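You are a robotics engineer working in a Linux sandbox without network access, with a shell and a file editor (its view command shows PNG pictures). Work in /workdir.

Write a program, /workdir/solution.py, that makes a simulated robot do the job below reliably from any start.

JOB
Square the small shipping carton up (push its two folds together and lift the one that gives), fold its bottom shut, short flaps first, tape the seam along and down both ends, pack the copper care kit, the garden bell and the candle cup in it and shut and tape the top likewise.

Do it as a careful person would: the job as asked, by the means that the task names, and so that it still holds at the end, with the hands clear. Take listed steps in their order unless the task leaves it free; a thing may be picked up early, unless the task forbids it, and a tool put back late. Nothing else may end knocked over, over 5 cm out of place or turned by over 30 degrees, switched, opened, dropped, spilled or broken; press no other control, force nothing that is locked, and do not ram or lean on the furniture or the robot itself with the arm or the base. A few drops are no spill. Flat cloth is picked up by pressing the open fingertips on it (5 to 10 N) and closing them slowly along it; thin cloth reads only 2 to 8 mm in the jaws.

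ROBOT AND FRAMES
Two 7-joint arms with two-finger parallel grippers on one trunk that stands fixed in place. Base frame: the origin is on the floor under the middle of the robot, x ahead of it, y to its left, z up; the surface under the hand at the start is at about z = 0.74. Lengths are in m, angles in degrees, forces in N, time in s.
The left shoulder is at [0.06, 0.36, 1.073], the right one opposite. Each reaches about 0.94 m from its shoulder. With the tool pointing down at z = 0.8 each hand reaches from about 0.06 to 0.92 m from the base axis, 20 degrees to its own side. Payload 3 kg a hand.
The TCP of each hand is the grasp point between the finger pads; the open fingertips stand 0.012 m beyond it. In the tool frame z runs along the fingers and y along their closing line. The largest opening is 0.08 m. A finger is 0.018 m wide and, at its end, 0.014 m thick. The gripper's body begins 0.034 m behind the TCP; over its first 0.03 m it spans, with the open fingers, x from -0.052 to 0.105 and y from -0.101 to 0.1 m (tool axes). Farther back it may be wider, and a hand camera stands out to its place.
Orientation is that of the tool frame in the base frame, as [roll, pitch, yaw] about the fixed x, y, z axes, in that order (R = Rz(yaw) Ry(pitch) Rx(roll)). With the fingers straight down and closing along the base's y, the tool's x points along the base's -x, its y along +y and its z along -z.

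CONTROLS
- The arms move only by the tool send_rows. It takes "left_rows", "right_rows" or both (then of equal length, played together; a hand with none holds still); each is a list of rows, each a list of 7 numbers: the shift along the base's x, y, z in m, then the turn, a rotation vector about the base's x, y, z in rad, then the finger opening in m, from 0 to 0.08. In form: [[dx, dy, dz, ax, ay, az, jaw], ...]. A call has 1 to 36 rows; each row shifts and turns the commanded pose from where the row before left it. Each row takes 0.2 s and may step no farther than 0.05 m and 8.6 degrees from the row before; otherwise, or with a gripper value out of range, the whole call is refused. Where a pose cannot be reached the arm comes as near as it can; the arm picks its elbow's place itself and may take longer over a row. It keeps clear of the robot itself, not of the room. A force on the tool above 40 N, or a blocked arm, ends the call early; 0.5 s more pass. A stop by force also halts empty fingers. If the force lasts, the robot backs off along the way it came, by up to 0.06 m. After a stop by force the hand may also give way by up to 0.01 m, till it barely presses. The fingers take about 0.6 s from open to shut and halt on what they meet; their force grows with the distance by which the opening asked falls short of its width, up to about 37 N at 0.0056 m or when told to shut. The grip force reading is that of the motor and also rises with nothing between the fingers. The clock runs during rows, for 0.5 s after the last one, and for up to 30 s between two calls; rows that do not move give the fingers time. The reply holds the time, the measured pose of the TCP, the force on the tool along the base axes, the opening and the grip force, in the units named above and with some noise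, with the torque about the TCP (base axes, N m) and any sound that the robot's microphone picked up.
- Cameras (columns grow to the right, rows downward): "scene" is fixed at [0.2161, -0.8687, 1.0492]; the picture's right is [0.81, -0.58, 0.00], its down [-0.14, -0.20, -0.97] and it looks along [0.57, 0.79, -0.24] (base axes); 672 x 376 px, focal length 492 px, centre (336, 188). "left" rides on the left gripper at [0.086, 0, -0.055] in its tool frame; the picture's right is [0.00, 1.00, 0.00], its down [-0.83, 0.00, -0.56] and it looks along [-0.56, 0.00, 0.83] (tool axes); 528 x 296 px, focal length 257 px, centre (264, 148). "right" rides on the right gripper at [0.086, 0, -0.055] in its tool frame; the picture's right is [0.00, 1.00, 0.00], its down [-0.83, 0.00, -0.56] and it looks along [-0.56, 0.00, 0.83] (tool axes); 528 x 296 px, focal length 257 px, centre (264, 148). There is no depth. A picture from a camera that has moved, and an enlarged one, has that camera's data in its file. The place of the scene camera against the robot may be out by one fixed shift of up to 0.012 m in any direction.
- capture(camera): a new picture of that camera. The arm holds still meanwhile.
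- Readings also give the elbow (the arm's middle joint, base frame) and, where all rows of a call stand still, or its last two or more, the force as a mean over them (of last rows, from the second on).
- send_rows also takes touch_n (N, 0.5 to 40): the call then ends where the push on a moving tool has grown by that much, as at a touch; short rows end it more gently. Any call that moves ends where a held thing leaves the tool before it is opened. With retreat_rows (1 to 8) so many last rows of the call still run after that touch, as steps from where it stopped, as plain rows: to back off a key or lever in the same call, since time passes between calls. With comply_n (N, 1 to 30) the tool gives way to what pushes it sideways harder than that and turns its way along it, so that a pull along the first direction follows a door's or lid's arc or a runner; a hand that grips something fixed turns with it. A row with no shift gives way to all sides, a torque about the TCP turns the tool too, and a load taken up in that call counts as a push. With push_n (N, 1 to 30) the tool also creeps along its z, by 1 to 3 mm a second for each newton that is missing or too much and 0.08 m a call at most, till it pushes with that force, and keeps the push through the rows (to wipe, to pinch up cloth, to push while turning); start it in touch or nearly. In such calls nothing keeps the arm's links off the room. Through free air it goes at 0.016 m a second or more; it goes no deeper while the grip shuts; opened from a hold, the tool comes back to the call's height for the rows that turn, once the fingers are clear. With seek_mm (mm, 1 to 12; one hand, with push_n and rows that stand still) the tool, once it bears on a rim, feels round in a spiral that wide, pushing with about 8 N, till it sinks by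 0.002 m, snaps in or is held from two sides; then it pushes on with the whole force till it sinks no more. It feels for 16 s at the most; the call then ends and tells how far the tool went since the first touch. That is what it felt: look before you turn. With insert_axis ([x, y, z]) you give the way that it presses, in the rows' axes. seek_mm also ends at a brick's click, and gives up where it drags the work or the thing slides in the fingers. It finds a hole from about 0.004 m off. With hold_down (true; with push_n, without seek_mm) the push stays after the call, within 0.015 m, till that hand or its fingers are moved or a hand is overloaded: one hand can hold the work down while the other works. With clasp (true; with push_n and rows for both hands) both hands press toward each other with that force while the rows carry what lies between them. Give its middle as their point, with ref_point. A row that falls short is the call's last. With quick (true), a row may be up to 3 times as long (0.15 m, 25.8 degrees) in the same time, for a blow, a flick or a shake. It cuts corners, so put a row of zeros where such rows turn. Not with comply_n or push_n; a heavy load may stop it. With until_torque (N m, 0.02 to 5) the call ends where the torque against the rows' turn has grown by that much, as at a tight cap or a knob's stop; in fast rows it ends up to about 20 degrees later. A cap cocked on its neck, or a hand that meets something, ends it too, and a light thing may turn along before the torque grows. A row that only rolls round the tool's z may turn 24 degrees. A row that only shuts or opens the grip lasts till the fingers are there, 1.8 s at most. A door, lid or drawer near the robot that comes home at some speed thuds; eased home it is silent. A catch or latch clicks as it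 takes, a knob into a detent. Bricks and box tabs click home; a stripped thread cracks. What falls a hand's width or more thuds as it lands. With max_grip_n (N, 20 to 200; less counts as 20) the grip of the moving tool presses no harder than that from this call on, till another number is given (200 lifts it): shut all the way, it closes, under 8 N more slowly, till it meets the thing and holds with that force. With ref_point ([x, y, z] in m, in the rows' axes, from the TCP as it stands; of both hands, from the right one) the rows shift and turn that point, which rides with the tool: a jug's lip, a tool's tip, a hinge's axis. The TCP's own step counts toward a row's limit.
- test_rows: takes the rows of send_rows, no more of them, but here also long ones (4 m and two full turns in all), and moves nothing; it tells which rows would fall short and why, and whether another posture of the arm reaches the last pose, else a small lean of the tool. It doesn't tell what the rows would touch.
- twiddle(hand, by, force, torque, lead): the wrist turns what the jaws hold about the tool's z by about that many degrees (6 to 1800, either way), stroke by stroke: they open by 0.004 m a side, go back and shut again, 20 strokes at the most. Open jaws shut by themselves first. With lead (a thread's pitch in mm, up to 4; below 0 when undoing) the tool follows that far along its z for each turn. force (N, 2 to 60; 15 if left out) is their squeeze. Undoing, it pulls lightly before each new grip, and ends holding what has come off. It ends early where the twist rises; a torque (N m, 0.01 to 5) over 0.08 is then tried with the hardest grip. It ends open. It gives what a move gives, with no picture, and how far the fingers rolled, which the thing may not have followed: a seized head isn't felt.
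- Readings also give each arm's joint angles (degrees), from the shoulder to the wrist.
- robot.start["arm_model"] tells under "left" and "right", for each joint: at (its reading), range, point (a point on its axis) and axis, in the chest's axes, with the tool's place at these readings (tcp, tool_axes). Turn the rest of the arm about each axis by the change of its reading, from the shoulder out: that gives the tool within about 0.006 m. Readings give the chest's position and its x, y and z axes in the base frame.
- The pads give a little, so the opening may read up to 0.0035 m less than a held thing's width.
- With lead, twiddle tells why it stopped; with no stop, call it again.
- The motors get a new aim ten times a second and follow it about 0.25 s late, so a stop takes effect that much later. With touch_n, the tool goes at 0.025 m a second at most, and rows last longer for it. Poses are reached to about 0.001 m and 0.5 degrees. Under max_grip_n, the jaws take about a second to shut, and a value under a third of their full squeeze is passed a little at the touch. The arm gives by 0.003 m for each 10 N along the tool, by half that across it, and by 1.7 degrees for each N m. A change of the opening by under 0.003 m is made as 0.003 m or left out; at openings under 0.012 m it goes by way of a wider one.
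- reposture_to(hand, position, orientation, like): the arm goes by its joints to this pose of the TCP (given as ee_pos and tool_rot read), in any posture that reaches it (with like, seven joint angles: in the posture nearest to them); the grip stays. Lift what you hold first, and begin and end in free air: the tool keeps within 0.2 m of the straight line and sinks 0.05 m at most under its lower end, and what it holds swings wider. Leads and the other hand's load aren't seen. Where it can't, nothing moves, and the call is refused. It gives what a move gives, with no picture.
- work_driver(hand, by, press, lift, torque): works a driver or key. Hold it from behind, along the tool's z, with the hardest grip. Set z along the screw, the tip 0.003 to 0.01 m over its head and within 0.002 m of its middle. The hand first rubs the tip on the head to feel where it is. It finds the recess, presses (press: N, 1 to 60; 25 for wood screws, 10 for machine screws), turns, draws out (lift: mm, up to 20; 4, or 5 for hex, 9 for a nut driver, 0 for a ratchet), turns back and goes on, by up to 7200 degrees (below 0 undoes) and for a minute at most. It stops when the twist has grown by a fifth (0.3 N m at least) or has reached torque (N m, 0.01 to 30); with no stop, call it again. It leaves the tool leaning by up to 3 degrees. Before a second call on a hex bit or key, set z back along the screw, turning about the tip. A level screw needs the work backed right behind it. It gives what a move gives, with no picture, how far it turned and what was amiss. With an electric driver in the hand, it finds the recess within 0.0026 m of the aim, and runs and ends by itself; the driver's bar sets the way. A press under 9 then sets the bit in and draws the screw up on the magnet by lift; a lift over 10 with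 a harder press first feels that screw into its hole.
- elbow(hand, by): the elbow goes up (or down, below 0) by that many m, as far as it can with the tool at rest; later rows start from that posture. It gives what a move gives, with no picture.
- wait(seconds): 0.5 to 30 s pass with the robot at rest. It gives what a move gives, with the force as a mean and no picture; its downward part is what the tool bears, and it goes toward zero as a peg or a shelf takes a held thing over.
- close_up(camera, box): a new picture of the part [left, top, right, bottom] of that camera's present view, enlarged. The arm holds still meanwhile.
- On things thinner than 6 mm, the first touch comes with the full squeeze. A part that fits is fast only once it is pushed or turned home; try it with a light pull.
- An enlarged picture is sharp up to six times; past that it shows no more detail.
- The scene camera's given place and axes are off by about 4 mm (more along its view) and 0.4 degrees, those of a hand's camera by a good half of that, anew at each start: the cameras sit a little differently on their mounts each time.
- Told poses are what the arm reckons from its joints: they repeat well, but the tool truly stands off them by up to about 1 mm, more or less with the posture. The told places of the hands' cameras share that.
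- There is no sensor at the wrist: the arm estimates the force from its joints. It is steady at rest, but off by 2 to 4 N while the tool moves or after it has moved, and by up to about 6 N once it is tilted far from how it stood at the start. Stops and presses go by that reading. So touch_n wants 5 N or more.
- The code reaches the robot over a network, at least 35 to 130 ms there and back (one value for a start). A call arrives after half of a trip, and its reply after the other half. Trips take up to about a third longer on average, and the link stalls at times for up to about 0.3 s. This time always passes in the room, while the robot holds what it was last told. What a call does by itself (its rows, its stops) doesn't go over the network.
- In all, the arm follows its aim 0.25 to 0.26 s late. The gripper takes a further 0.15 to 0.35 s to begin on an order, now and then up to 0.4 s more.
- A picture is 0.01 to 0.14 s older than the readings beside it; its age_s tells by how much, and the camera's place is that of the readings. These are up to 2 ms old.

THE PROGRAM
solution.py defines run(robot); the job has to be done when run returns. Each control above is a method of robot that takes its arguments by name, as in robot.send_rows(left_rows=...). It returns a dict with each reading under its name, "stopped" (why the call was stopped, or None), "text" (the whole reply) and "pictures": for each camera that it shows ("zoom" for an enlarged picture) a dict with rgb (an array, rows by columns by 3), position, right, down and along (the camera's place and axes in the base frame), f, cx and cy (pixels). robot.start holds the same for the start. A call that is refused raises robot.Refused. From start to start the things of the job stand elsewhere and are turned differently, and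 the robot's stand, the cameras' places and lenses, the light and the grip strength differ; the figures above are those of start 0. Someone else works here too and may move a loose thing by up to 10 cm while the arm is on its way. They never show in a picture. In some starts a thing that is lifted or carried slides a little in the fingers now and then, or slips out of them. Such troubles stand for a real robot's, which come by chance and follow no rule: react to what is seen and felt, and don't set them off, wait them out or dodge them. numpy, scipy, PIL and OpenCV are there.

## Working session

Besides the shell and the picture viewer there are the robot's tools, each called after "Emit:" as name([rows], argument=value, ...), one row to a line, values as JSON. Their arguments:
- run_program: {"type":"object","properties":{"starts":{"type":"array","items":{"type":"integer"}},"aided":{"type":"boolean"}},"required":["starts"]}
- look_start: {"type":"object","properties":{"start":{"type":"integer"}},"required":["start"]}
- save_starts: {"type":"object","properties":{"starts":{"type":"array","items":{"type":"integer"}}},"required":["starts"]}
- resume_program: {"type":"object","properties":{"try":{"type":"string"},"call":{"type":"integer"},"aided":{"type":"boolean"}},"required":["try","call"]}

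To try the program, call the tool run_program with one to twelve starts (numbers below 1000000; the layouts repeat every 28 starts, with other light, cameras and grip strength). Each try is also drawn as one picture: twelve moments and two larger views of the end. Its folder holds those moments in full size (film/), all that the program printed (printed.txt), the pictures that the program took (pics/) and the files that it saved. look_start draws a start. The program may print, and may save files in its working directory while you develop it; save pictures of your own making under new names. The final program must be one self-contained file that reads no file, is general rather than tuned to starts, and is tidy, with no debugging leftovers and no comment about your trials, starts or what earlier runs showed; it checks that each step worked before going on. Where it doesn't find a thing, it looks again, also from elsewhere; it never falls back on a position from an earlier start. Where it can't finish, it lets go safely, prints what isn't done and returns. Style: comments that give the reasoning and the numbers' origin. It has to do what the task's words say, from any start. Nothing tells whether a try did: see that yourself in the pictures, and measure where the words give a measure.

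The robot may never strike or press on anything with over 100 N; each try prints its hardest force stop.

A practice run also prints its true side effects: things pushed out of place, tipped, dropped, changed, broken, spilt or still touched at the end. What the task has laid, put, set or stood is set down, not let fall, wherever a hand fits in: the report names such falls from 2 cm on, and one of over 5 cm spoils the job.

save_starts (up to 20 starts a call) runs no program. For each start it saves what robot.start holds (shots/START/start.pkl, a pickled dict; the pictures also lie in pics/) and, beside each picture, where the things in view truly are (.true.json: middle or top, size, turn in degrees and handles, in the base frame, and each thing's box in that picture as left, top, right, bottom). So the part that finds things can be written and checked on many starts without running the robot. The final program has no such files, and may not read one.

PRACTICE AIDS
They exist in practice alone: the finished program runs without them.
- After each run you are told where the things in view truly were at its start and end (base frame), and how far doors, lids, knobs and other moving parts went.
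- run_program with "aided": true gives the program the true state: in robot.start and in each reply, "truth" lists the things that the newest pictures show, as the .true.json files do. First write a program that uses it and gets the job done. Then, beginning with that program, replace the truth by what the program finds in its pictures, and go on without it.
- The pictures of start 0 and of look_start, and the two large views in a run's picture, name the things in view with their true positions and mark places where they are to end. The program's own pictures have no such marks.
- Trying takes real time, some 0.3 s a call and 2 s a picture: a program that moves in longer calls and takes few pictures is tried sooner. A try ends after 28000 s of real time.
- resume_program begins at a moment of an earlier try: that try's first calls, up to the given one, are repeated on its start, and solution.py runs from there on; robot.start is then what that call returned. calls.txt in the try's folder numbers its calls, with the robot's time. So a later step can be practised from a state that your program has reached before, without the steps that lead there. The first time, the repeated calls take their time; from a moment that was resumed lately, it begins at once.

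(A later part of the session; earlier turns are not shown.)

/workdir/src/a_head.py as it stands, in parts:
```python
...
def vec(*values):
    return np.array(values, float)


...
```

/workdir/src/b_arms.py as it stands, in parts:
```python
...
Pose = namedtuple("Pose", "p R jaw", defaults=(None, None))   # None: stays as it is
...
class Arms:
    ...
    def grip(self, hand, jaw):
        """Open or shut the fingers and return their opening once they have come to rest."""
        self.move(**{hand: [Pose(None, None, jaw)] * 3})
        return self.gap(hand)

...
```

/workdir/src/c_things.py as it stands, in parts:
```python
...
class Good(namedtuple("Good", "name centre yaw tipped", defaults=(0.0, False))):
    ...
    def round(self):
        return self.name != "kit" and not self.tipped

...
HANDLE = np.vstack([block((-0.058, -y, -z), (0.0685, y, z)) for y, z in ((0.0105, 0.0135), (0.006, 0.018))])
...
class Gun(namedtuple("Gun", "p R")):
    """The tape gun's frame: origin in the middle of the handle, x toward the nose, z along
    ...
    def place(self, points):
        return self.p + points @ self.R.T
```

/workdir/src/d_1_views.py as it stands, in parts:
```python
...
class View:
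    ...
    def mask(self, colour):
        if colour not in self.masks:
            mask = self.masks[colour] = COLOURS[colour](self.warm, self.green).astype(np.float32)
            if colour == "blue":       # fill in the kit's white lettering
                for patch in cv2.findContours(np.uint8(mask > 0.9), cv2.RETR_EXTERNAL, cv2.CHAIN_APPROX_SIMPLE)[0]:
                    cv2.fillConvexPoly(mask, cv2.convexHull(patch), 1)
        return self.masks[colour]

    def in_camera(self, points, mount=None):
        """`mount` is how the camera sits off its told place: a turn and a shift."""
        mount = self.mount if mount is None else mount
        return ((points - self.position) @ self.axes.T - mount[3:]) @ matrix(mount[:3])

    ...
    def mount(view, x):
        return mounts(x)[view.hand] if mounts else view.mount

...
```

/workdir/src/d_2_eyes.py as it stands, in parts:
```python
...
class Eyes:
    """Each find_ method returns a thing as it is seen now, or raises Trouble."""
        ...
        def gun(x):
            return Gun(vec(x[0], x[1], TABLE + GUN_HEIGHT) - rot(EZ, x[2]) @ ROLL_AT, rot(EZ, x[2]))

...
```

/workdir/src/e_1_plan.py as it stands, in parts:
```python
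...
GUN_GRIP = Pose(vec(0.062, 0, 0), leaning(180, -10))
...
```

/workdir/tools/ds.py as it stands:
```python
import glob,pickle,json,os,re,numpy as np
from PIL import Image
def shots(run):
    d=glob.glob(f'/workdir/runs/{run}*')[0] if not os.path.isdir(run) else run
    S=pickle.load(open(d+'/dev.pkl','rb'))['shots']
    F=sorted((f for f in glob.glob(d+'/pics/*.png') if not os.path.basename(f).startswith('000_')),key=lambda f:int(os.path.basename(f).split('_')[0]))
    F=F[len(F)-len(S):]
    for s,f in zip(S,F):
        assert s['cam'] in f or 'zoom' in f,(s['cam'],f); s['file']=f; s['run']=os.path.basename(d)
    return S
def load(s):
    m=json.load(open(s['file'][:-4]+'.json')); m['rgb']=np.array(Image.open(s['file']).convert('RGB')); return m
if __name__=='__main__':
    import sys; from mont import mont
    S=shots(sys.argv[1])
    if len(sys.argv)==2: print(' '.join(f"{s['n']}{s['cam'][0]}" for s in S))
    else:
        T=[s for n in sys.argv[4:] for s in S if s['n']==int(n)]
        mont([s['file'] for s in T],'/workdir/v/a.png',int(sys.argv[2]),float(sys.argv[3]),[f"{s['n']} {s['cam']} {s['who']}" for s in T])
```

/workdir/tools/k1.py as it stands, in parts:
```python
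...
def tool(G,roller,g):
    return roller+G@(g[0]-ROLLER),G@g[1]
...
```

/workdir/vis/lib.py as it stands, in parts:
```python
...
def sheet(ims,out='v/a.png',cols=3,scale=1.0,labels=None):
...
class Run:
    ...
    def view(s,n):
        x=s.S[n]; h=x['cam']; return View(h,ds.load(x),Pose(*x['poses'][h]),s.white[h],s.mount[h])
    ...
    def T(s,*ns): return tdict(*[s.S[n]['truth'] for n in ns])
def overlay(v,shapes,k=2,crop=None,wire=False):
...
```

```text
truly, parts that move: small shipping carton back bottom flap turns from 90 (shut) to 0 (open) degrees: 0 at the start, -5.1 to 90.5 on the way, 90 at the end; small shipping carton front bottom flap turns from 90 (shut) to 0 (open) degrees: 0 at the start, 0 to 90.4 on the way, 90 at the end; small shipping carton back wall turns from 90 (shut) to 0 (open) degrees: 178 at the start, 50.1 to 178 on the way, 92.5 at the end; small shipping carton left bottom flap turns from 90 (shut) to 0 (open) degrees: 0 at the start, 0 to 155.9 on the way, 89.8 at the end; small shipping carton left wall turns from 90 (shut) to 0 (open) degrees: 2 at the start, 2 to 129.9 on the way, 87.5 at the end; small shipping carton back top flap turns from 90 (shut) to 0 (open) degrees: 0 at the start, -118.4 to 90.4 on the way, 90.3 at the end; small shipping carton front top flap turns from 90 (shut) to 0 (open) degrees: 0 at the start, -120.9 to 90.4 on the way, 90.4 at the end; small shipping carton left top flap turns from 90 (shut) to 0 (open) degrees: 0 at the start, 0 to 159.2 on the way, 94.7 at the end
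Trying to pack the care kit: the kit is not between the fingers
ok 15 calls 380

start 6: the program ran to its end; ended at 426 s after 269 calls; force stops 0; side effects: ship gun on the floor; picture: runs/070_start6/film.png
truly, at the start (base frame, m): small shipping carton middle [0.748, -0.161, 0.742], turned -90.0 degrees; copper care kit middle [0.725, 0.039, 0.756], turned 18.0 degrees; small shipping carton inside top [0.698, -0.161, 0.818], turned -90.0 degrees; garden bell middle [0.837, 0.063, 0.765], turned -103.0 degrees; candle cup middle [0.73, 0.147, 0.759], turned -70.0 degrees; small shipping carton front bottom flap middle [0.654, -0.162, 0.742], turned to 0.0 degrees (shut 90.0, open 0.0); small shipping carton left bottom flap middle [0.658, -0.126, 0.748], turned to 0.0 degrees (shut 90.0, open 0.0); small shipping carton back bottom flap middle [0.654, -0.311, 0.751], turned to 0.0 degrees (shut 90.0, open 0.0); small shipping carton right bottom flap middle [0.658, -0.347, 0.744], turned to -0.0 degrees (shut 90.0, open 0.0); small shipping carton left wall middle [0.748, -0.126, 0.748], turned to 2.0 degrees (shut 90.0, open 0.0); small shipping carton back wall middle [0.748, -0.311, 0.751], turned to 178.0 degrees (shut 90.0, open 0.0); small shipping carton right wall middle [0.748, -0.347, 0.744], turned to 2.0 degrees (shut 90.0, open 0.0); small shipping carton left top flap middle [0.838, -0.126, 0.748], turned to 0.0 degrees (shut 90.0, open 0.0); small shipping carton front top flap middle [0.842, -0.161, 0.742], turned to 0.0 degrees (shut 90.0, open 0.0); small shipping carton back top flap middle [0.842, -0.311, 0.751], turned to 0.0 degrees (shut 90.0, open 0.0)
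truly, at the end (base frame, m): small shipping carton middle [0.673, -0.024, 0.871], turned -179.0 degrees; copper care kit middle [0.596, 0.288, 0.756], turned 90.0 degrees; small shipping carton inside top [0.675, -0.1, 0.921], turned -179.0 degrees; garden bell middle [0.788, 0.24, 0.765], turned -73.0 degrees; candle cup middle [0.687, 0.197, 0.759], turned -70.0 degrees; small shipping carton back bottom flap middle [0.67, -0.147, 0.95], turned to 53.3 degrees (shut 90.0, open 0.0); small shipping carton front bottom flap middle [0.674, -0.054, 0.95], turned to 53.3 degrees (shut 90.0, open 0.0); small shipping carton right bottom flap middle [0.598, -0.103, 0.92], turned to 95.1 degrees (shut 90.0, open 0.0); small shipping carton back wall middle [0.67, -0.177, 0.871], turned to 92.6 degrees (shut 90.0, open 0.0); small shipping carton right wall middle [0.56, -0.103, 0.871], turned to 87.4 degrees (shut 90.0, open 0.0); small shipping carton left bottom flap middle [0.746, -0.097, 0.92], turned to 94.1 degrees (shut 90.0, open 0.0); small shipping carton left wall middle [0.784, -0.098, 0.871], turned to 87.4 degrees (shut 90.0, open 0.0)
truly, parts that move: small shipping carton front bottom flap turns from 90 (shut) to 0 (open) degrees: 0 at the start, 0 to 90.4 on the way, 53.3 at the end; small shipping carton left bottom flap turns from 90 (shut) to 0 (open) degrees: 0 at the start, 0 to 158.8 on the way, 94.1 at the end; small shipping carton back bottom flap turns from 90 (shut) to 0 (open) degrees: 0 at the start, -4 to 90.4 on the way, 53.3 at the end; small shipping carton right bottom flap turns from 90 (shut) to 0 (open) degrees: -0 at the start, -0 to 160.6 on the way, 95.1 at the end; small shipping carton left wall turns from 90 (shut) to 0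 (open) degrees: 2 at the start, 2 to 130.5 on the way, 87.4 at the end; small shipping carton back wall turns from 90 (shut) to 0 (open) degrees: 178 at the start, 49.5 to 178 on the way, 92.6 at the end; small shipping carton right wall turns from 90 (shut) to 0 (open) degrees: 2 at the start, 2 to 130.5 on the way, 87.4 at the end; small shipping carton left top flap turns from 90 (shut) to 0 (open) degrees: 0 at the start, 0 to 0 on the way, -0 at the end
Trying to tape the bottom: the gun is not in the fingers
Getting clear: the gun is not in the fingers
Getting clear: the gun is not in the fingers
Trying to tape the bottom: the gun is not in the fingers
Getting clear: the gun is not in the fingers
Getting clear: the gun is not in the fingers
Trying to tape the bottom: the tape gun is not in sight
Trying to tape the bottom: the tape gun is not in sight
Trying to tape the bottom: the tape gun is not in sight
FAILED 6 tape the bottom call 269 RuntimeError('gave up')

start 7: the program ran to its end; ended at 379 s after 242 calls; force stops 0; side effects: ship gun on the floor; picture: runs/070_start7/film.png
truly, at the start (base frame, m): small shipping carton middle [0.76, -0.193, 0.742], turned -91.0 degrees; copper care kit middle [0.8, 0.232, 0.756], turned 109.0 degrees; small shipping carton inside top [0.711, -0.192, 0.818], turned -91.0 degrees; garden bell middle [0.777, 0.04, 0.765], turned -12.0 degrees; candle cup middle [0.704, 0.251, 0.759], turned 57.0 degrees; small shipping carton front bottom flap middle [0.666, -0.191, 0.742], turned to 0.0 degrees (shut 90.0, open 0.0); small shipping carton back bottom flap middle [0.664, -0.341, 0.751], turned to 0.0 degrees (shut 90.0, open 0.0); small shipping carton left bottom flap middle [0.671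, -0.156, 0.748], turned to 0.0 degrees (shut 90.0, open 0.0); small shipping carton right bottom flap middle [0.667, -0.376, 0.744], turned to -0.0 degrees (shut 90.0, open 0.0); small shipping carton back wall middle [0.758, -0.343, 0.751], turned to 178.0 degrees (shut 90.0, open 0.0); small shipping carton left wall middle [0.761, -0.158, 0.748], turned to 2.0 degrees (shut 90.0, open 0.0); small shipping carton left top flap middle [0.851, -0.159, 0.748], turned to 0.0 degrees (shut 90.0, open 0.0); small shipping carton front top flap middle [0.854, -0.194, 0.742], turned to 0.0 degrees (shut 90.0, open 0.0); small shipping carton back top flap middle [0.852, -0.344, 0.751], turned to 0.0 degrees (shut 90.0, open 0.0)
truly, at the end (base frame, m): small shipping carton middle [0.675, -0.023, 0.871], turned -180.0 degrees; copper care kit middle [0.8, 0.232, 0.756], turned 109.0 degrees; small shipping carton inside top [0.676, -0.1, 0.921], turned -180.0 degrees; garden bell middle [0.761, 0.346, 0.765], turned -43.0 degrees; candle cup middle [0.704, 0.251, 0.759], turned 57.0 degrees; small shipping carton back bottom flap middle [0.67, -0.146, 0.95], turned to 53.3 degrees (shut 90.0, open 0.0); small shipping carton front bottom flap middle [0.675, -0.054, 0.95], turned to 53.3 degrees (shut 90.0, open 0.0); small shipping carton right bottom flap middle [0.599, -0.102, 0.92], turned to 95.2 degrees (shut 90.0, open 0.0); small shipping carton back wall middle [0.67, -0.177, 0.871], turned to 92.6 degrees (shut 90.0, open 0.0); small shipping carton right wall middle [0.561, -0.101, 0.871], turned to 87.4 degrees (shut 90.0, open 0.0); small shipping carton left bottom flap middle [0.746, -0.098, 0.921], turned to 93.6 degrees (shut 90.0, open 0.0); small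 shipping carton left wall middle [0.784, -0.099, 0.871], turned to 87.4 degrees (shut 90.0, open 0.0)
truly, parts that move: small shipping carton front bottom flap turns from 90 (shut) to 0 (open) degrees: 0 at the start, 0 to 90.4 on the way, 53.3 at the end; small shipping carton back bottom flap turns from 90 (shut) to 0 (open) degrees: 0 at the start, -5.2 to 90.4 on the way, 53.3 at the end; small shipping carton left bottom flap turns from 90 (shut) to 0 (open) degrees: 0 at the start, 0 to 157.9 on the way, 93.6 at the end; small shipping carton right bottom flap turns from 90 (shut) to 0 (open) degrees: -0 at the start, -0 to 160.8 on the way, 95.2 at the end; small shipping carton back wall turns from 90 (shut) to 0 (open) degrees: 178 at the start, 49.4 to 178 on the way, 92.6 at the end; small shipping carton left wall turns from 90 (shut) to 0 (open) degrees: 2 at the start, 2 to 130.6 on the way, 87.4 at the end; small shipping carton left top flap turns from 90 (shut) to 0 (open) degrees: 0 at the start, 0 to 0 on the way, -0 at the end; small shipping carton front top flap turns from 90 (shut) to 0 (open) degrees: 0 at the start, -0.3 to 1 on the way, 0.2 at the end
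Trying to tape the bottom: the gun is not in the fingers
Getting clear: the gun is not in the fingers
Getting clear: the gun is not in the fingers
Trying to tape the bottom: the tape gun is not in sight
Trying to tape the bottom: the tape gun is not in sight
Trying to tape the bottom: the tape gun is not in sight
Trying to tape the bottom: the tape gun is not in sight
FAILED 6 tape the bottom call 242 RuntimeError('gave up')

start 8: the program ran to its end; ended at 697 s after 371 calls; force stops 0; side effects: none; picture: runs/070_start8/film.png
truly, at the start (base frame, m): small shipping carton middle [0.691, -0.146, 0.742], turned -74.0 degrees; copper care kit middle [0.8, 0.209, 0.756], turned -37.0 degrees; small shipping carton inside top [0.644, -0.16, 0.818], turned -74.0 degrees; garden bell middle [0.849, 0.036, 0.765], turned -115.0 degrees; candle cup middle [0.674, 0.238, 0.759], turned 140.0 degrees; small shipping carton left bottom flap middle [0.595, -0.137, 0.748], turned to 0.0 degrees (shut 90.0, open 0.0); small shipping carton front bottom flap middle [0.601, -0.172, 0.742], turned to 0.0 degrees (shut 90.0, open 0.0); small shipping carton back bottom flap middle [0.643, -0.316, 0.751], turned to 0.0 degrees (shut 90.0, open 0.0); small shipping carton left wall middle [0.681, -0.112, 0.748], turned to 2.0 degrees (shut 90.0, open 0.0); small shipping carton right bottom flap middle [0.656, -0.349, 0.744], turned to -0.0 degrees (shut 90.0, open 0.0); small shipping carton back wall middle [0.733, -0.29, 0.751], turned to 178.0 degrees (shut 90.0, open 0.0); small shipping carton right wall middle [0.743, -0.324, 0.744], turned to 2.0 degrees (shut 90.0, open 0.0); small shipping carton left top flap middle [0.768, -0.087, 0.748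], turned to 0.0 degrees (shut 90.0, open 0.0); small shipping carton front top flap middle [0.781, -0.12, 0.742], turned to 0.0 degrees (shut 90.0, open 0.0); small shipping carton back top flap middle [0.823, -0.264, 0.751], turned to 0.0 degrees (shut 90.0, open 0.0); small shipping carton right top flap middle [0.829, -0.299, 0.744], turned to -0.0 degrees (shut 90.0, open 0.0)
truly, at the end (base frame, m): small shipping carton middle [0.675, -0.02, 0.797], turned 1.0 degrees; small shipping carton front top flap middle [0.675, -0.058, 0.853], turned to 90.4 degrees (shut 90.0, open 0.0); small shipping carton left top flap middle [0.605, -0.096, 0.847], turned to 93.6 degrees (shut 90.0, open 0.0); small shipping carton back top flap middle [0.683, -0.135, 0.853], turned to 90.3 degrees (shut 90.0, open 0.0); small shipping carton left wall middle [0.567, -0.098, 0.797], turned to 87.4 degrees (shut 90.0, open 0.0); small shipping carton back wall middle [0.683, -0.173, 0.797], turned to 92.6 degrees (shut 90.0, open 0.0)
truly, parts that move: small shipping carton left bottom flap turns from 90 (shut) to 0 (open) degrees: 0 at the start, 0 to 161 on the way, 92.3 at the end; small shipping carton front bottom flap turns from 90 (shut) to 0 (open) degrees: 0 at the start, 0 to 90.4 on the way, 90 at the end; small shipping carton back bottom flap turns from 90 (shut) to 0 (open) degrees: 0 at the start, -3.8 to 90.5 on the way, 90 at the end; small shipping carton left wall turns from 90 (shut) to 0 (open) degrees: 2 at the start, 2 to 130.6 on the way, 87.4 at the end; small shipping carton right bottom flap turns from 90 (shut) to 0 (open) degrees: -0 at the start, -0 to 159.7 on the way, 91.4 at the end; small shipping carton back wall turns from 90 (shut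) to 0 (open) degrees: 178 at the start, 49.4 to 178 on the way, 92.6 at the end; small shipping carton right wall turns from 90 (shut) to 0 (open) degrees: 2 at the start, 2 to 130.6 on the way, 87.4 at the end; small shipping carton left top flap turns from 90 (shut) to 0 (open) degrees: 0 at the start, 0 to 157.5 on the way, 93.6 at the end
ok 15 calls 371

start 10: the program ran to its end; ended at 679 s after 369 calls; force stops 0; side effects: none; picture: runs/070_start10/film.png
truly, at the start (base frame, m): small shipping carton middle [0.702, -0.207, 0.742], turned -99.0 degrees; copper care kit middle [0.6, 0.014, 0.756], turned 36.0 degrees; small shipping carton inside top [0.653, -0.199, 0.818], turned -99.0 degrees; garden bell middle [0.704, -0.023, 0.765], turned 57.0 degrees; candle cup middle [0.632, 0.205, 0.759], turned 98.0 degrees; small shipping carton back bottom flap middle [0.585, -0.34, 0.751], turned to 0.0 degrees (shut 90.0, open 0.0); small shipping carton right bottom flap middle [0.583, -0.375, 0.744], turned to -0.0 degrees (shut 90.0, open 0.0); small shipping carton back wall middle [0.678, -0.355, 0.751], turned to 178.0 degrees (shut 90.0, open 0.0); small shipping carton right wall middle [0.672, -0.389, 0.744], turned to 2.0 degrees (shut 90.0, open 0.0); small shipping carton front bottom flap middle [0.609, -0.192, 0.742], turned to 0.0 degrees (shut 90.0, open 0.0); small shipping carton back top flap middle [0.77, -0.37, 0.751], turned to 0.0 degrees (shut 90.0, open 0.0); small shipping carton right top flap middle [0.761, -0.404, 0.744], turned to -0.0 degrees (shut 90.0, open 0.0); small shipping carton left bottom flap middle [0.619, -0.158, 0.748], turned to 0.0 degrees (shut 90.0, open 0.0); small shipping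 carton left wall middle [0.707, -0.172, 0.748], turned to 2.0 degrees (shut 90.0, open 0.0); red tape gun middle [0.724, -0.606, 0.769], turned 10.0 degrees; small shipping carton front top flap middle [0.794, -0.222, 0.742], turned to 0.0 degrees (shut 90.0, open 0.0)
truly, at the end (base frame, m): small shipping carton middle [0.678, -0.02, 0.797], turned 1.0 degrees; small shipping carton front top flap middle [0.678, -0.058, 0.853], turned to 90.4 degrees (shut 90.0, open 0.0); small shipping carton left top flap middle [0.608, -0.096, 0.847], turned to 93.8 degrees (shut 90.0, open 0.0); small shipping carton back top flap middle [0.686, -0.135, 0.853], turned to 90.3 degrees (shut 90.0, open 0.0); small shipping carton left wall middle [0.57, -0.098, 0.797], turned to 87.5 degrees (shut 90.0, open 0.0); small shipping carton back wall middle [0.686, -0.173, 0.797], turned to 92.5 degrees (shut 90.0, open 0.0)
truly, parts that move: small shipping carton back bottom flap turns from 90 (shut) to 0 (open) degrees: 0 at the start, -4.2 to 90.4 on the way, 90 at the end; small shipping carton right bottom flap turns from 90 (shut) to 0 (open) degrees: -0 at the start, -0 to 156.8 on the way, 90 at the end; small shipping carton back wall turns from 90 (shut) to 0 (open) degrees: 178 at the start, 50.1 to 178 on the way, 92.5 at the end; small shipping carton right wall turns from 90 (shut) to 0 (open) degrees: 2 at the start, 2 to 129.9 on the way, 87.5 at the end; small shipping carton front bottom flap turns from 90 (shut) to 0 (open) degrees: 0 at the start, 0 to 90.5 on the way, 90 at the end; small shipping carton back top flap turns from 90 (shut) to 0 (open) degrees: 0 at the start, -119.3 to 90.4 on the way, 90.3 at the end; small shipping carton right top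 flap turns from 90 (shut) to 0 (open) degrees: -0 at the start, -0 to 158.1 on the way, 93.8 at the end; small shipping carton left bottom flap turns from 90 (shut) to 0 (open) degrees: 0 at the start, 0 to 161.8 on the way, 92.7 at the end
ok 15 calls 369

start 11: the program ran to its end; ended at 723 s after 388 calls; force stops 0; side effects: none; picture: runs/070_start11/film.png
truly, at the start (base frame, m): small shipping carton middle [0.733, -0.1, 0.742], turned -97.0 degrees; copper care kit middle [0.812, 0.115, 0.756], turned 89.0 degrees; small shipping carton inside top [0.684, -0.094, 0.818], turned -97.0 degrees; garden bell middle [0.703, 0.185, 0.765], turned 130.0 degrees; candle cup middle [0.595, 0.115, 0.759], turned 153.0 degrees; small shipping carton back bottom flap middle [0.621, -0.237, 0.751], turned to 0.0 degrees (shut 90.0, open 0.0); small shipping carton right bottom flap middle [0.62, -0.272, 0.744], turned to -0.0 degrees (shut 90.0, open 0.0); small shipping carton back wall middle [0.714, -0.249, 0.751], turned to 178.0 degrees (shut 90.0, open 0.0); small shipping carton right wall middle [0.709, -0.284, 0.744], turned to 2.0 degrees (shut 90.0, open 0.0); small shipping carton right top flap middle [0.798, -0.295, 0.744], turned to -0.0 degrees (shut 90.0, open 0.0); small shipping carton back top flap middle [0.807, -0.261, 0.751], turned to 0.0 degrees (shut 90.0, open 0.0); red tape gun middle [0.7, -0.527, 0.769], turned 17.0 degrees; small shipping carton front bottom flap middle [0.64, -0.088, 0.742], turned to 0.0 degrees (shut 90.0, open 0.0); small shipping carton left bottom flap middle [0.649, -0.054, 0.748], turned to 0.0 degrees (shut 90.0, open 0.0); small shipping carton left wall middle [0.738, -0.066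, 0.748], turned to 2.0 degrees (shut 90.0, open 0.0); small shipping carton front top flap middle [0.826, -0.112, 0.742], turned to 0.0 degrees (shut 90.0, open 0.0)
truly, at the end (base frame, m): small shipping carton middle [0.674, -0.019, 0.797], turned 1.0 degrees; small shipping carton front top flap middle [0.675, -0.057, 0.853], turned to 90.4 degrees (shut 90.0, open 0.0); small shipping carton left top flap middle [0.605, -0.096, 0.846], turned to 95.3 degrees (shut 90.0, open 0.0); small shipping carton back top flap middle [0.683, -0.134, 0.853], turned to 90.3 degrees (shut 90.0, open 0.0); small shipping carton left wall middle [0.568, -0.099, 0.797], turned to 87.4 degrees (shut 90.0, open 0.0); small shipping carton back wall middle [0.684, -0.173, 0.797], turned to 92.6 degrees (shut 90.0, open 0.0)
truly, parts that move: small shipping carton back bottom flap turns from 90 (shut) to 0 (open) degrees: 0 at the start, -5.1 to 90.5 on the way, 90 at the end; small shipping carton right bottom flap turns from 90 (shut) to 0 (open) degrees: -0 at the start, -0 to 160.9 on the way, 92 at the end; small shipping carton back wall turns from 90 (shut) to 0 (open) degrees: 178 at the start, 49.8 to 178 on the way, 92.6 at the end; small shipping carton right wall turns from 90 (shut) to 0 (open) degrees: 2 at the start, 2 to 130.2 on the way, 87.4 at the end; small shipping carton right top flap turns from 90 (shut) to 0 (open) degrees: -0 at the start, -0 to 159.7 on the way, 94.8 at the end; small shipping carton back top flap turns from 90 (shut) to 0 (open) degrees: 0 at the start, -119.8 to 90.4 on the way, 90.3 at the end; small shipping carton front bottom flap turns from 90 (shut) to 0 (open) degrees: 0 at the start, 0 to 90.4 on the way, 90 at the end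; small shipping carton left bottom flap turns from 90 (shut) to 0 (open) degrees: 0 at the start, 0 to 158.9 on the way, 91.1 at the end
ok 15 calls 388

start 12: the program ran to its end; ended at 741 s after 407 calls; force stops 0; side effects: none; picture: runs/070_start12/film.png
truly, at the start (base frame, m): small shipping carton middle [0.7, -0.209, 0.742], turned -81.0 degrees; copper care kit middle [0.676, 0.158, 0.756], turned 168.0 degrees; small shipping carton inside top [0.651, -0.217, 0.818], turned -81.0 degrees; garden bell middle [0.752, 0.0, 0.765], turned -21.0 degrees; candle cup middle [0.823, 0.151, 0.759], turned -133.0 degrees; small shipping carton front bottom flap middle [0.607, -0.224, 0.742], turned to 0.0 degrees (shut 90.0, open 0.0); small shipping carton back bottom flap middle [0.63, -0.372, 0.751], turned to 0.0 degrees (shut 90.0, open 0.0); small shipping carton left bottom flap middle [0.605, -0.188, 0.748], turned to 0.0 degrees (shut 90.0, open 0.0); small shipping carton back wall middle [0.723, -0.357, 0.751], turned to 178.0 degrees (shut 90.0, open 0.0); small shipping carton left wall middle [0.694, -0.174, 0.748], turned to 2.0 degrees (shut 90.0, open 0.0); small shipping carton left top flap middle [0.783, -0.16, 0.748], turned to 0.0 degrees (shut 90.0, open 0.0); small shipping carton front top flap middle [0.792, -0.194, 0.742], turned to 0.0 degrees (shut 90.0, open 0.0); small shipping carton back top flap middle [0.816, -0.342, 0.751], turned to 0.0 degrees (shut 90.0, open 0.0)
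truly, at the end (base frame, m): small shipping carton middle [0.674, -0.021, 0.797], turned 1.0 degrees; small shipping carton front top flap middle [0.675, -0.059, 0.853], turned to 90.4 degrees (shut 90.0, open 0.0); small shipping carton left top flap middle [0.605, -0.098, 0.846], turned to 94.2 degrees (shut 90.0, open 0.0); small shipping carton back top flap middle [0.683, -0.137, 0.853], turned to 90.3 degrees (shut 90.0, open 0.0); small shipping carton left wall middle [0.567, -0.1, 0.797], turned to 87.5 degrees (shut 90.0, open 0.0); small shipping carton back wall middle [0.684, -0.175, 0.797], turned to 92.5 degrees (shut 90.0, open 0.0)
truly, parts that move: small shipping carton front bottom flap turns from 90 (shut) to 0 (open) degrees: 0 at the start, 0 to 90.4 on the way, 90 at the end; small shipping carton back bottom flap turns from 90 (shut) to 0 (open) degrees: 0 at the start, -5 to 90.4 on the way, 90 at the end; small shipping carton left bottom flap turns from 90 (shut) to 0 (open) degrees: 0 at the start, 0 to 154.9 on the way, 89.7 at the end; small shipping carton back wall turns from 90 (shut) to 0 (open) degrees: 178 at the start, 50 to 178 on the way, 92.5 at the end; small shipping carton left wall turns from 90 (shut) to 0 (open) degrees: 2 at the start, 2 to 130 on the way, 87.5 at the end; small shipping carton left top flap turns from 90 (shut) to 0 (open) degrees: 0 at the start, 0 to 158.7 on the way, 94.2 at the end; small shipping carton front top flap turns from 90 (shut) to 0 (open) degrees: 0 at the start, -117.7 to 90.4 on the way, 90.4 at the end; small shipping carton back top flap turns from 90 (shut) to 0 (open) degrees: 0 at the start, -120.1 to 90.4 on the way, 90.3 at the end
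Trying to move the goods aside: a finger came down on the kit
ok 15 calls 407

start 14: the program ran to its end; ended at 692 s after 382 calls; force stops 0; side effects: none; picture: runs/070_start14/film.png
truly, at the start (base frame, m): small shipping carton middle [0.703, -0.173, 0.742], turned -103.0 degrees; copper care kit middle [0.675, 0.093, 0.756], turned 22.0 degrees; small shipping carton inside top [0.655, -0.162, 0.818], turned -103.0 degrees; garden bell middle [0.783, 0.025, 0.765], turned -163.0 degrees; candle cup middle [0.571, 0.002, 0.759], turned -108.0 degrees; small shipping carton back bottom flap middle [0.579, -0.299, 0.751], turned to 0.0 degrees (shut 90.0, open 0.0); small shipping carton right bottom flap middle [0.575, -0.334, 0.744], turned to -0.0 degrees (shut 90.0, open 0.0); small shipping carton back wall middle [0.671, -0.319, 0.751], turned to 178.0 degrees (shut 90.0, open 0.0); small shipping carton front bottom flap middle [0.612, -0.152, 0.742], turned to 0.0 degrees (shut 90.0, open 0.0); small shipping carton left bottom flap middle [0.623, -0.119, 0.748], turned to 0.0 degrees (shut 90.0, open 0.0); small shipping carton back top flap middle [0.762, -0.339, 0.751], turned to 0.0 degrees (shut 90.0, open 0.0); small shipping carton left wall middle [0.711, -0.139, 0.748], turned to 2.0 degrees (shut 90.0, open 0.0); small shipping carton front top flap middle [0.795, -0.193, 0.742], turned to 0.0 degrees (shut 90.0, open 0.0); small shipping carton left top flap middle [0.799, -0.158, 0.748], turned to 0.0 degrees (shut 90.0, open 0.0); red tape gun middle [0.699, -0.645, 0.769], turned 17.0 degrees
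truly, at the end (base frame, m): small shipping carton middle [0.675, -0.019, 0.797], turned 0.0 degrees; small shipping carton front top flap middle [0.675, -0.057, 0.853], turned to 90.4 degrees (shut 90.0, open 0.0); small shipping carton left top flap middle [0.604, -0.095, 0.847], turned to 93.3 degrees (shut 90.0, open 0.0); small shipping carton back top flap middle [0.682, -0.134, 0.853], turned to 90.3 degrees (shut 90.0, open 0.0); small shipping carton left wall middle [0.566, -0.097, 0.797], turned to 87.6 degrees (shut 90.0, open 0.0); small shipping carton back wall middle [0.682, -0.173, 0.797], turned to 92.4 degrees (shut 90.0, open 0.0)
truly, parts that move: small shipping carton back bottom flap turns from 90 (shut) to 0 (open) degrees: 0 at the start, -5 to 90.5 on the way, 90 at the end; small shipping carton right bottom flap turns from 90 (shut) to 0 (open) degrees: -0 at the start, -0 to 160.3 on the way, 91.5 at the end; small shipping carton back wall turns from 90 (shut) to 0 (open) degrees: 178 at the start, 49.3 to 178 on the way, 92.4 at the end; small shipping carton front bottom flap turns from 90 (shut) to 0 (open) degrees: 0 at the start, 0 to 90.4 on the way, 90 at the end; small shipping carton left bottom flap turns from 90 (shut) to 0 (open) degrees: 0 at the start, 0 to 158.5 on the way, 90.7 at the end; small shipping carton back top flap turns from 90 (shut) to 0 (open) degrees: 0 at the start, -120 to 90.4 on the way, 90.3 at the end; small shipping carton left wall turns from 90 (shut) to 0 (open) degrees: 2 at the start, 2 to 130.7 on the way, 87.6 at the end; small shipping carton front top flap turns from 90 (shut) to 0 (open) degrees: 0 at the start, -120.5 to 90.4 on the way, 90.4 at the end
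ok 15 calls 382

start 15: the program ran to its end; ended at 76 s after 60 calls; force stops 0; side effects: none; picture: runs/070_start15/film.png
truly, at the start (base frame, m): small shipping carton middle [0.716, -0.172, 0.742], turned -113.0 degrees; copper care kit middle [0.702, 0.065, 0.756], turned -130.0 degrees; small shipping carton inside top [0.671, -0.153, 0.818], turned -113.0 degrees; garden bell middle [0.879, -0.043, 0.765], turned 36.0 degrees; candle cup middle [0.664, 0.196, 0.759], turned -12.0 degrees; small shipping carton back bottom flap middle [0.571, -0.273, 0.751], turned to 0.0 degrees (shut 90.0, open 0.0); small shipping carton right bottom flap middle [0.561, -0.307, 0.744], turned to -0.0 degrees (shut 90.0, open 0.0); small shipping carton back wall middle [0.658, -0.31, 0.751], turned to 178.0 degrees (shut 90.0, open 0.0); small shipping carton back top flap middle [0.744, -0.347, 0.751], turned to 0.0 degrees (shut 90.0, open 0.0); small shipping carton front bottom flap middle [0.63, -0.135, 0.742], turned to 0.0 degrees (shut 90.0, open 0.0); small shipping carton left bottom flap middle [0.647, -0.105, 0.748], turned to 0.0 degrees (shut 90.0, open 0.0); small shipping carton left wall middle [0.73, -0.14, 0.748], turned to 2.0 degrees (shut 90.0, open 0.0); small shipping carton front top flap middle [0.803, -0.209, 0.742], turned to 0.0 degrees (shut 90.0, open 0.0); small shipping carton left top flap middle [0.813, -0.175, 0.748], turned to 0.0 degrees (shut 90.0, open 0.0)
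truly, at the end (base frame, m): small shipping carton middle [0.716, -0.172, 0.742], turned -113.0 degrees; copper care kit middle [0.573, 0.218, 0.756], turned -90.0 degrees; small shipping carton inside top [0.671, -0.153, 0.818], turned -113.0 degrees; garden bell middle [0.879, -0.043, 0.765], turned 36.0 degrees; candle cup middle [0.664, 0.196, 0.759], turned -12.0 degrees
truly, parts that move: small shipping carton back bottom flap turns from 90 (shut) to 0 (open) degrees: 0 at the start, 0 to 0 on the way, 0 at the end; small shipping carton right bottom flap turns from 90 (shut) to 0 (open) degrees: -0 at the start, -0 to -0 on the way, -0 at the end; small shipping carton back wall turns from 90 (shut) to 0 (open) degrees: 178 at the start, 178 to 178 on the way, 178 at the end; small shipping carton back top flap turns from 90 (shut) to 0 (open) degrees: 0 at the start, 0 to 0 on the way, 0 at the end; small shipping carton front bottom flap turns from 90 (shut) to 0 (open) degrees: 0 at the start, 0 to 0 on the way, 0 at the end; small shipping carton left bottom flap turns from 90 (shut) to 0 (open) degrees: 0 at the start, 0 to 0 on the way, 0 at the end; small shipping carton left wall turns from 90 (shut) to 0 (open) degrees: 2 at the start, 2 to 2 on the way, 2 at the end; small shipping carton front top flap turns from 90 (shut) to 0 (open) degrees: 0 at the start, 0 to 0 on the way, 0 at the end
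Trying to move the goods aside: there is no way to move the goods aside
Trying to move the goods aside: there is no way to move the goods aside
Trying to move the goods aside: there is no way to move the goods aside
Trying to move the goods aside: there is no way to move the goods aside
Trying to move the goods aside: there is no way to move the goods aside
FAILED 1 move the goods aside call 60 RuntimeError('gave up')
```

```bash
cd /workdir; for s in 6 7; do echo "--- $s"; grep -m1 -B9 -A22 "^!!" runs/070_start$s/log.txt | sed -E 's/ q\([^)]*\)//g; s/0\.([0-9]{3})/.\1/g' | cut -c1-150; done; grep -h find_slide runs/069*/log.txt runs/070*/log.txt | awk '{print $NF}' | sort | tr '\n' ' '
```

```text
--- 6
   > has_moved False
148 [266] take_gun:1564<seal:1535 R p(.619 -.480 1.165) F(-1 -0 -0) g80.0 
   > find_gun (.7008 -.5906) 11.5 met 0.91
150 [268] take_gun:1565<seal:1535 R p(.761 -.578 .869) F(0 0 0) g49.9 
   > find_gun (.7006 -.5911) 11.3 met 0.85 err (1.5 0.2 0.0) 0.3
152 [270] take_gun:1567<seal:1535 R p(.762 -.579 .809) F(0 0 -1) g49.9 
153 [272] take_gun:1568<seal:1535 R p(.762 -.579 .769) F(1 -0 0) g49.9 
154 [274] take_gun:1570<seal:1535 R p(.762 -.579 .769) F(0 -0 2) g21.8 
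   > find_slide TROUBLE the gun is not in the fingers met 0.00
!! recover <run_path>.Trouble: the gun is not in the fingers
156 [278] back_off:1047<recover:1029 R p(.763 -.579 1.061) F(1 -0 -5) g21.8 
157 [280] back_off:1047<recover:1029 L p(.590 -.100 1.059) F(-1 1 0) g59.7 
158 [283] rest:1057<recover:1029 L p(.536 .072 1.201) F(-1 -0 0) g79.6 
   > find_slide TROUBLE the gun is not in the fingers met 0.00
   > find_slide TROUBLE the gun is not in the fingers met 0.00
161 [286] rest:1057<recover:1029 R p(.536 -.272 1.201) F(0 0 -4) g21.8 
   > find_box TROUBLE the carton is not in sight met 0.55
164 [289] look_at_box:1098 L p(.609 .121 1.196) F(-1 1 -1) g79.6 R p(.619 -.480 1.165) F(-1 -1 1) g80.0 heard: thud, thud
   > find_box inverted (.6702 -.1009) yaw -0.0 shear 3.7 flaps (99 87 90 94) met 0.85 err (-0.3 0.1) -0.0 true shear 2.6 flaps (94 95 53 53) tilt 90
167 [292] rest:1057<look_at_box:1099 L p(.537 .072 1.201) F(-1 -0 -2) g79.6 R p(.536 -.272 1.201) F(1 -0 0) g80.0 
168 [295] hold_seam:1551<seal:1534 L p(.591 -.101 1.041) F(-0 2 0) g79.6 
   > has_moved False
171 [298] hold_seam:1553<seal:1534 L p(.592 -.102 .958) F(-1 -0 7) g69.4 
172 [300] hold_seam:1554<seal:1534 L p(.592 -.102 .943) F(-1 2 15) g58.1 
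   > has_moved False
175 [303] take_gun:1564<seal:1535 R p(.618 -.480 1.165) F(-2 0 0) g80.0 
   > find_gun (.5805 -.5385) -36.3 met 0.90 err (2.0 0.1 0.0) 0.7
177 [306] take_gun:1565<seal:1535 R p(.630 -.575 .869) F(0 0 -1) g49.9 
   > find_gun (.5802 -.5386) -36.4 met 0.84 err (1.7 -0.1 0.0) 0.6
179 [307] take_gun:1567<seal:1535 R p(.630 -.575 .809) F(2 1 -0) g49.9 
180 [309] take_gun:1568<seal:1535 R p(.630 -.575 .769) F(0 0 -0) g49.9 
181 [311] take_gun:1570<seal:1535 R p(.629 -.575 .769) F(0 -0 -0) g21.8 
--- 7
125 [225] take_gun:1565<seal:1535 R p(.746 -.579 .869) F(-0 -0 -1) g50.0 
   > find_gun (.6842 -.5894) 9.9 met 0.86 err (-0.8 -0.6 0.0) -0.1
127 [227] take_gun:1567<seal:1535 R p(.746 -.579 .810) F(-1 0 -0) g50.0 
128 [230] take_gun:1568<seal:1535 R p(.746 -.579 .768) F(0 -1 0) g50.0 
129 [231] take_gun:1570<seal:1535 R p(.746 -.579 .769) F(1 -1 1) g21.9 
   > find_slide (1.6 -0.7 0.4) met 0.98
131 [235] take_gun:1576<seal:1535 R p(.746 -.579 .889) F(-0 0 -5) g21.9 
132 [241] tape:1623<seal:1536 R p(.840 -.241 1.054) F(-1 -0 -7) g21.9 
   > find_slide TROUBLE the gun is not in the fingers met 0.00
!! recover <run_path>.Trouble: the gun is not in the fingers
134 [242] back_off:1047<recover:1029 R p(.839 -.241 1.061) F(0 -0 -7) g21.9 
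135 [244] back_off:1047<recover:1029 L p(.591 -.101 1.060) F(1 0 -1) g59.8 
136 [247] rest:1057<recover:1029 L p(.536 .071 1.201) F(0 -1 -0) g79.9 
137 [248] rest:1060<recover:1029 L p(.536 .071 1.201) F(0 -1 -0) g79.9 
   > find_slide TROUBLE the gun is not in the fingers met 0.00
   > find_slide TROUBLE the gun is not in the fingers met 0.00
140 [253] rest:1057<recover:1029 R p(.535 -.272 1.202) F(0 -1 -4) g21.9 
   > find_box TROUBLE the carton is not in sight met 0.55
143 [256] look_at_box:1098 L p(.608 .120 1.197) F(-1 -2 -0) g79.9 R p(.619 -.479 1.165) F(-1 0 -3) g80.1 heard: thud, thud
   > find_box inverted (.6716 -.1011) yaw -0.9 shear 2.4 flaps (100 98 90 93) met 0.82 err (-0.9 0.2) 0.1 true shear 2.6 flaps (94 95 53 53) tilt 90
146 [260] rest:1057<look_at_box:1099 L p(.536 .071 1.202) F(0 -1 -0) g79.9 R p(.536 -.272 1.201) F(-1 -1 -0) g80.1 
147 [260] rest:1060<look_at_box:1099 L p(.536 .071 1.202) F(0 -1 -0) g79.9 
148 [263] hold_seam:1551<seal:1534 L p(.593 -.100 1.041) F(0 1 -1) g79.9 
   > has_moved False
151 [266] hold_seam:1553<seal:1534 L p(.594 -.100 .956) F(0 0 8) g69.5 
152 [268] hold_seam:1554<seal:1534 L p(.594 -.100 .943) F(1 1 16) g58.7 
   > has_moved False
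155 [271] take_gun:1564<seal:1535 R p(.618 -.480 1.165) F(-0 -0 -1) g80.1 
   > find_gun TROUBLE the tape gun is not in sight met 0.82
157 [273] take_gun:1564<seal:1535 R p(.620 -.586 1.149) F(2 -2 -2) g80.1 
   > find_gun TROUBLE the tape gun is not in sight met 0.82
159 [275] take_gun:1564<seal:1535 R p(.614 -.350 1.155) F(1 -0 -2) g80.1 
0.00 0.00 0.00 0.00 0.00 0.00 0.00 0.00 0.00 0.54 0.58 0.60 0.60 0.63 0.64 0.64 0.65 0.65 0.65 0.66 0.66 0.66 0.66 0.66 0.67 0.67 0.67 0.68 0.70 0.71 0.71 0.71 0.71 0.73 0.73 0.73 0.74 0.74 0.75 0.75 0.76 0.77 0.77 0.77 0.77 0.78 0.78 0.78 0.78 0.79 0.79 0.79 0.80 0.81 0.81 0.82 0.82 0.82 0.82 0.83 0.83 0.83 0.83 0.84 0.87 0.87 0.88 0.90 0.90 0.90 0.91 0.91 0.91 0.92 0.92 0.92 0.92 0.92 0.92 0.92 0.92 0.95 0.95 0.96 0.97 0.98 0.98 0.98 0.98 
```

```bash
cd /workdir && cat >> vis/lib.py <<'E'
def saved(run):
    d=glob.glob(f'/workdir/runs/{run}*')[0]; D=pickle.load(open(d+'/dev.pkl','rb')); r=Run(run,D['white']); r.mount=dict(D['mount']); return r
class FakeArms:
    def __init__(s,x): s.x=x
    def pose(s,h): return Pose(*s.x['poses'][h])
def eyes_at(r,n):
    E=Eyes(None,FakeArms(r.S[n])); E.shoot=lambda *h:[r.view(n)]; E.mount=r.mount; return E
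E
cat > vis/t11.py <<'E'
exec(open('/workdir/vis/lib.py').read())
ims=[]
for run,n in (('070_start6',155),('070_start7',130),('070_start7',133)):
    r=saved(run); v=r.view(n); tool=Pose(*r.S[n]['poses']['right']); grip=GUN_GRIP
    R=tool.R@grip.R.T; gun=Gun(tool.p-R@grip.p,R); ins=np.maximum(HANDLE,(-0.024,-1,-1))
    print(run,n,r.mount['right'],v.in_camera(gun.place(ins))[:,2].min())
    ims+= [overlay(v,{'red':[gun.place(ins)]},1,wire=True),(v.mask('red')*255).astype(np.uint8)]
sheet(ims,cols=2,scale=0.8)
E
python3 vis/t11.py
```

```text
070_start6 155 [ 0.      0.0001 -0.0056 -0.0007 -0.0001  0.0059] 0.014661088950169114
070_start7 130 [-0.0001  0.0005  0.0009  0.001   0.0024  0.0025] 0.01852919788436863
070_start7 133 [-0.0001  0.0005  0.0009  0.001   0.0024  0.0025] 0.018144139023969188
```

View /workdir/v/a.png

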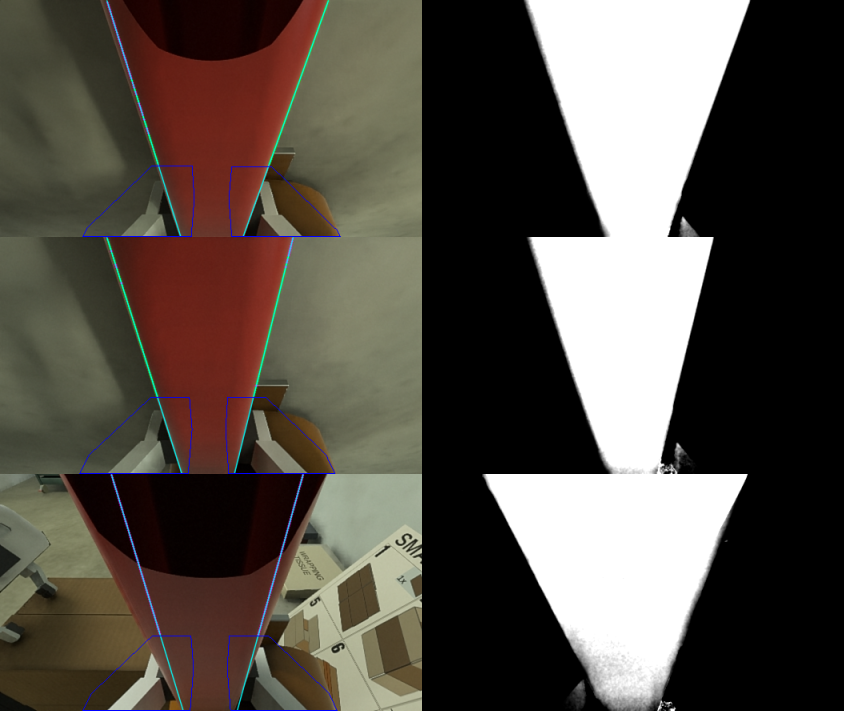

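```bash
cd /workdir && cat > vis/t12.py <<'E'
exec(open('/workdir/vis/lib.py').read())
r=saved('070_start7')
for n in range(124,146):
    if n in r.S:
        s=r.S[n]; T=r.T(n); t=T.get('red tape gun')
        if t:
            p,R,_=s['poses']['right']; G=R@GUN_GRIP.R.T; o=p-G@GUN_GRIP.p
            print(n,s['cam'],s['who'],'H',(G.T@(vec(*t['handles'][0])-o)*1000).round(1),'C',(G.T@(vec(*t['centre'])-o)*1000).round(1),t['tilt'],t['yaw'])
ims=[r.view(n).picture['rgb'] for n in (138,141,142)]
sheet(ims,cols=2,scale=0.8)
E
python3 vis/t12.py; ls runs/070_start7/film | head -20
```

```text
126 right take_gun:1566<seal:1535 H [  0.4   0.  -99.9] C [  93.7   17.4 -100.1] 0 10.0
130 right grip_on_gun:1581<take_gun:1572 H [ 0.2 -0.2  0.2] C [93.8 17.7 -0.1] 0 10.0
133 right grip_on_gun:1581<tape:1625 H [-0.4 -0.5  5.4] C [92.7 17.  -3.3] 95 87.0
138 right grip_on_gun:1581<put_gun_back:1588 H [-0.  -0.4  5.3] C [93.1 17.3 -3.6] 95 88.0
139 right grip_on_gun:1581<put_gun_back:1588 H [-0.  -0.4  5.3] C [93.1 17.3 -3.6] 95 88.0
141 left look_at_box:1096 H [ 0.  -0.1  5.6] C [93.5 17.6 -3.5] 10 50.0
142 right look_at_box:1096 H [ 0.  -0.1  5.6] C [93.5 17.6 -3.5] 10 50.0
00_0s.png
01_19s.png
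02_49s.png
03_68s.png
04_87s.png
05_130s.png
06_153s.png
07_193s.png
08_230s.png
09_271s.png
10_337s.png
11_379s.png
```

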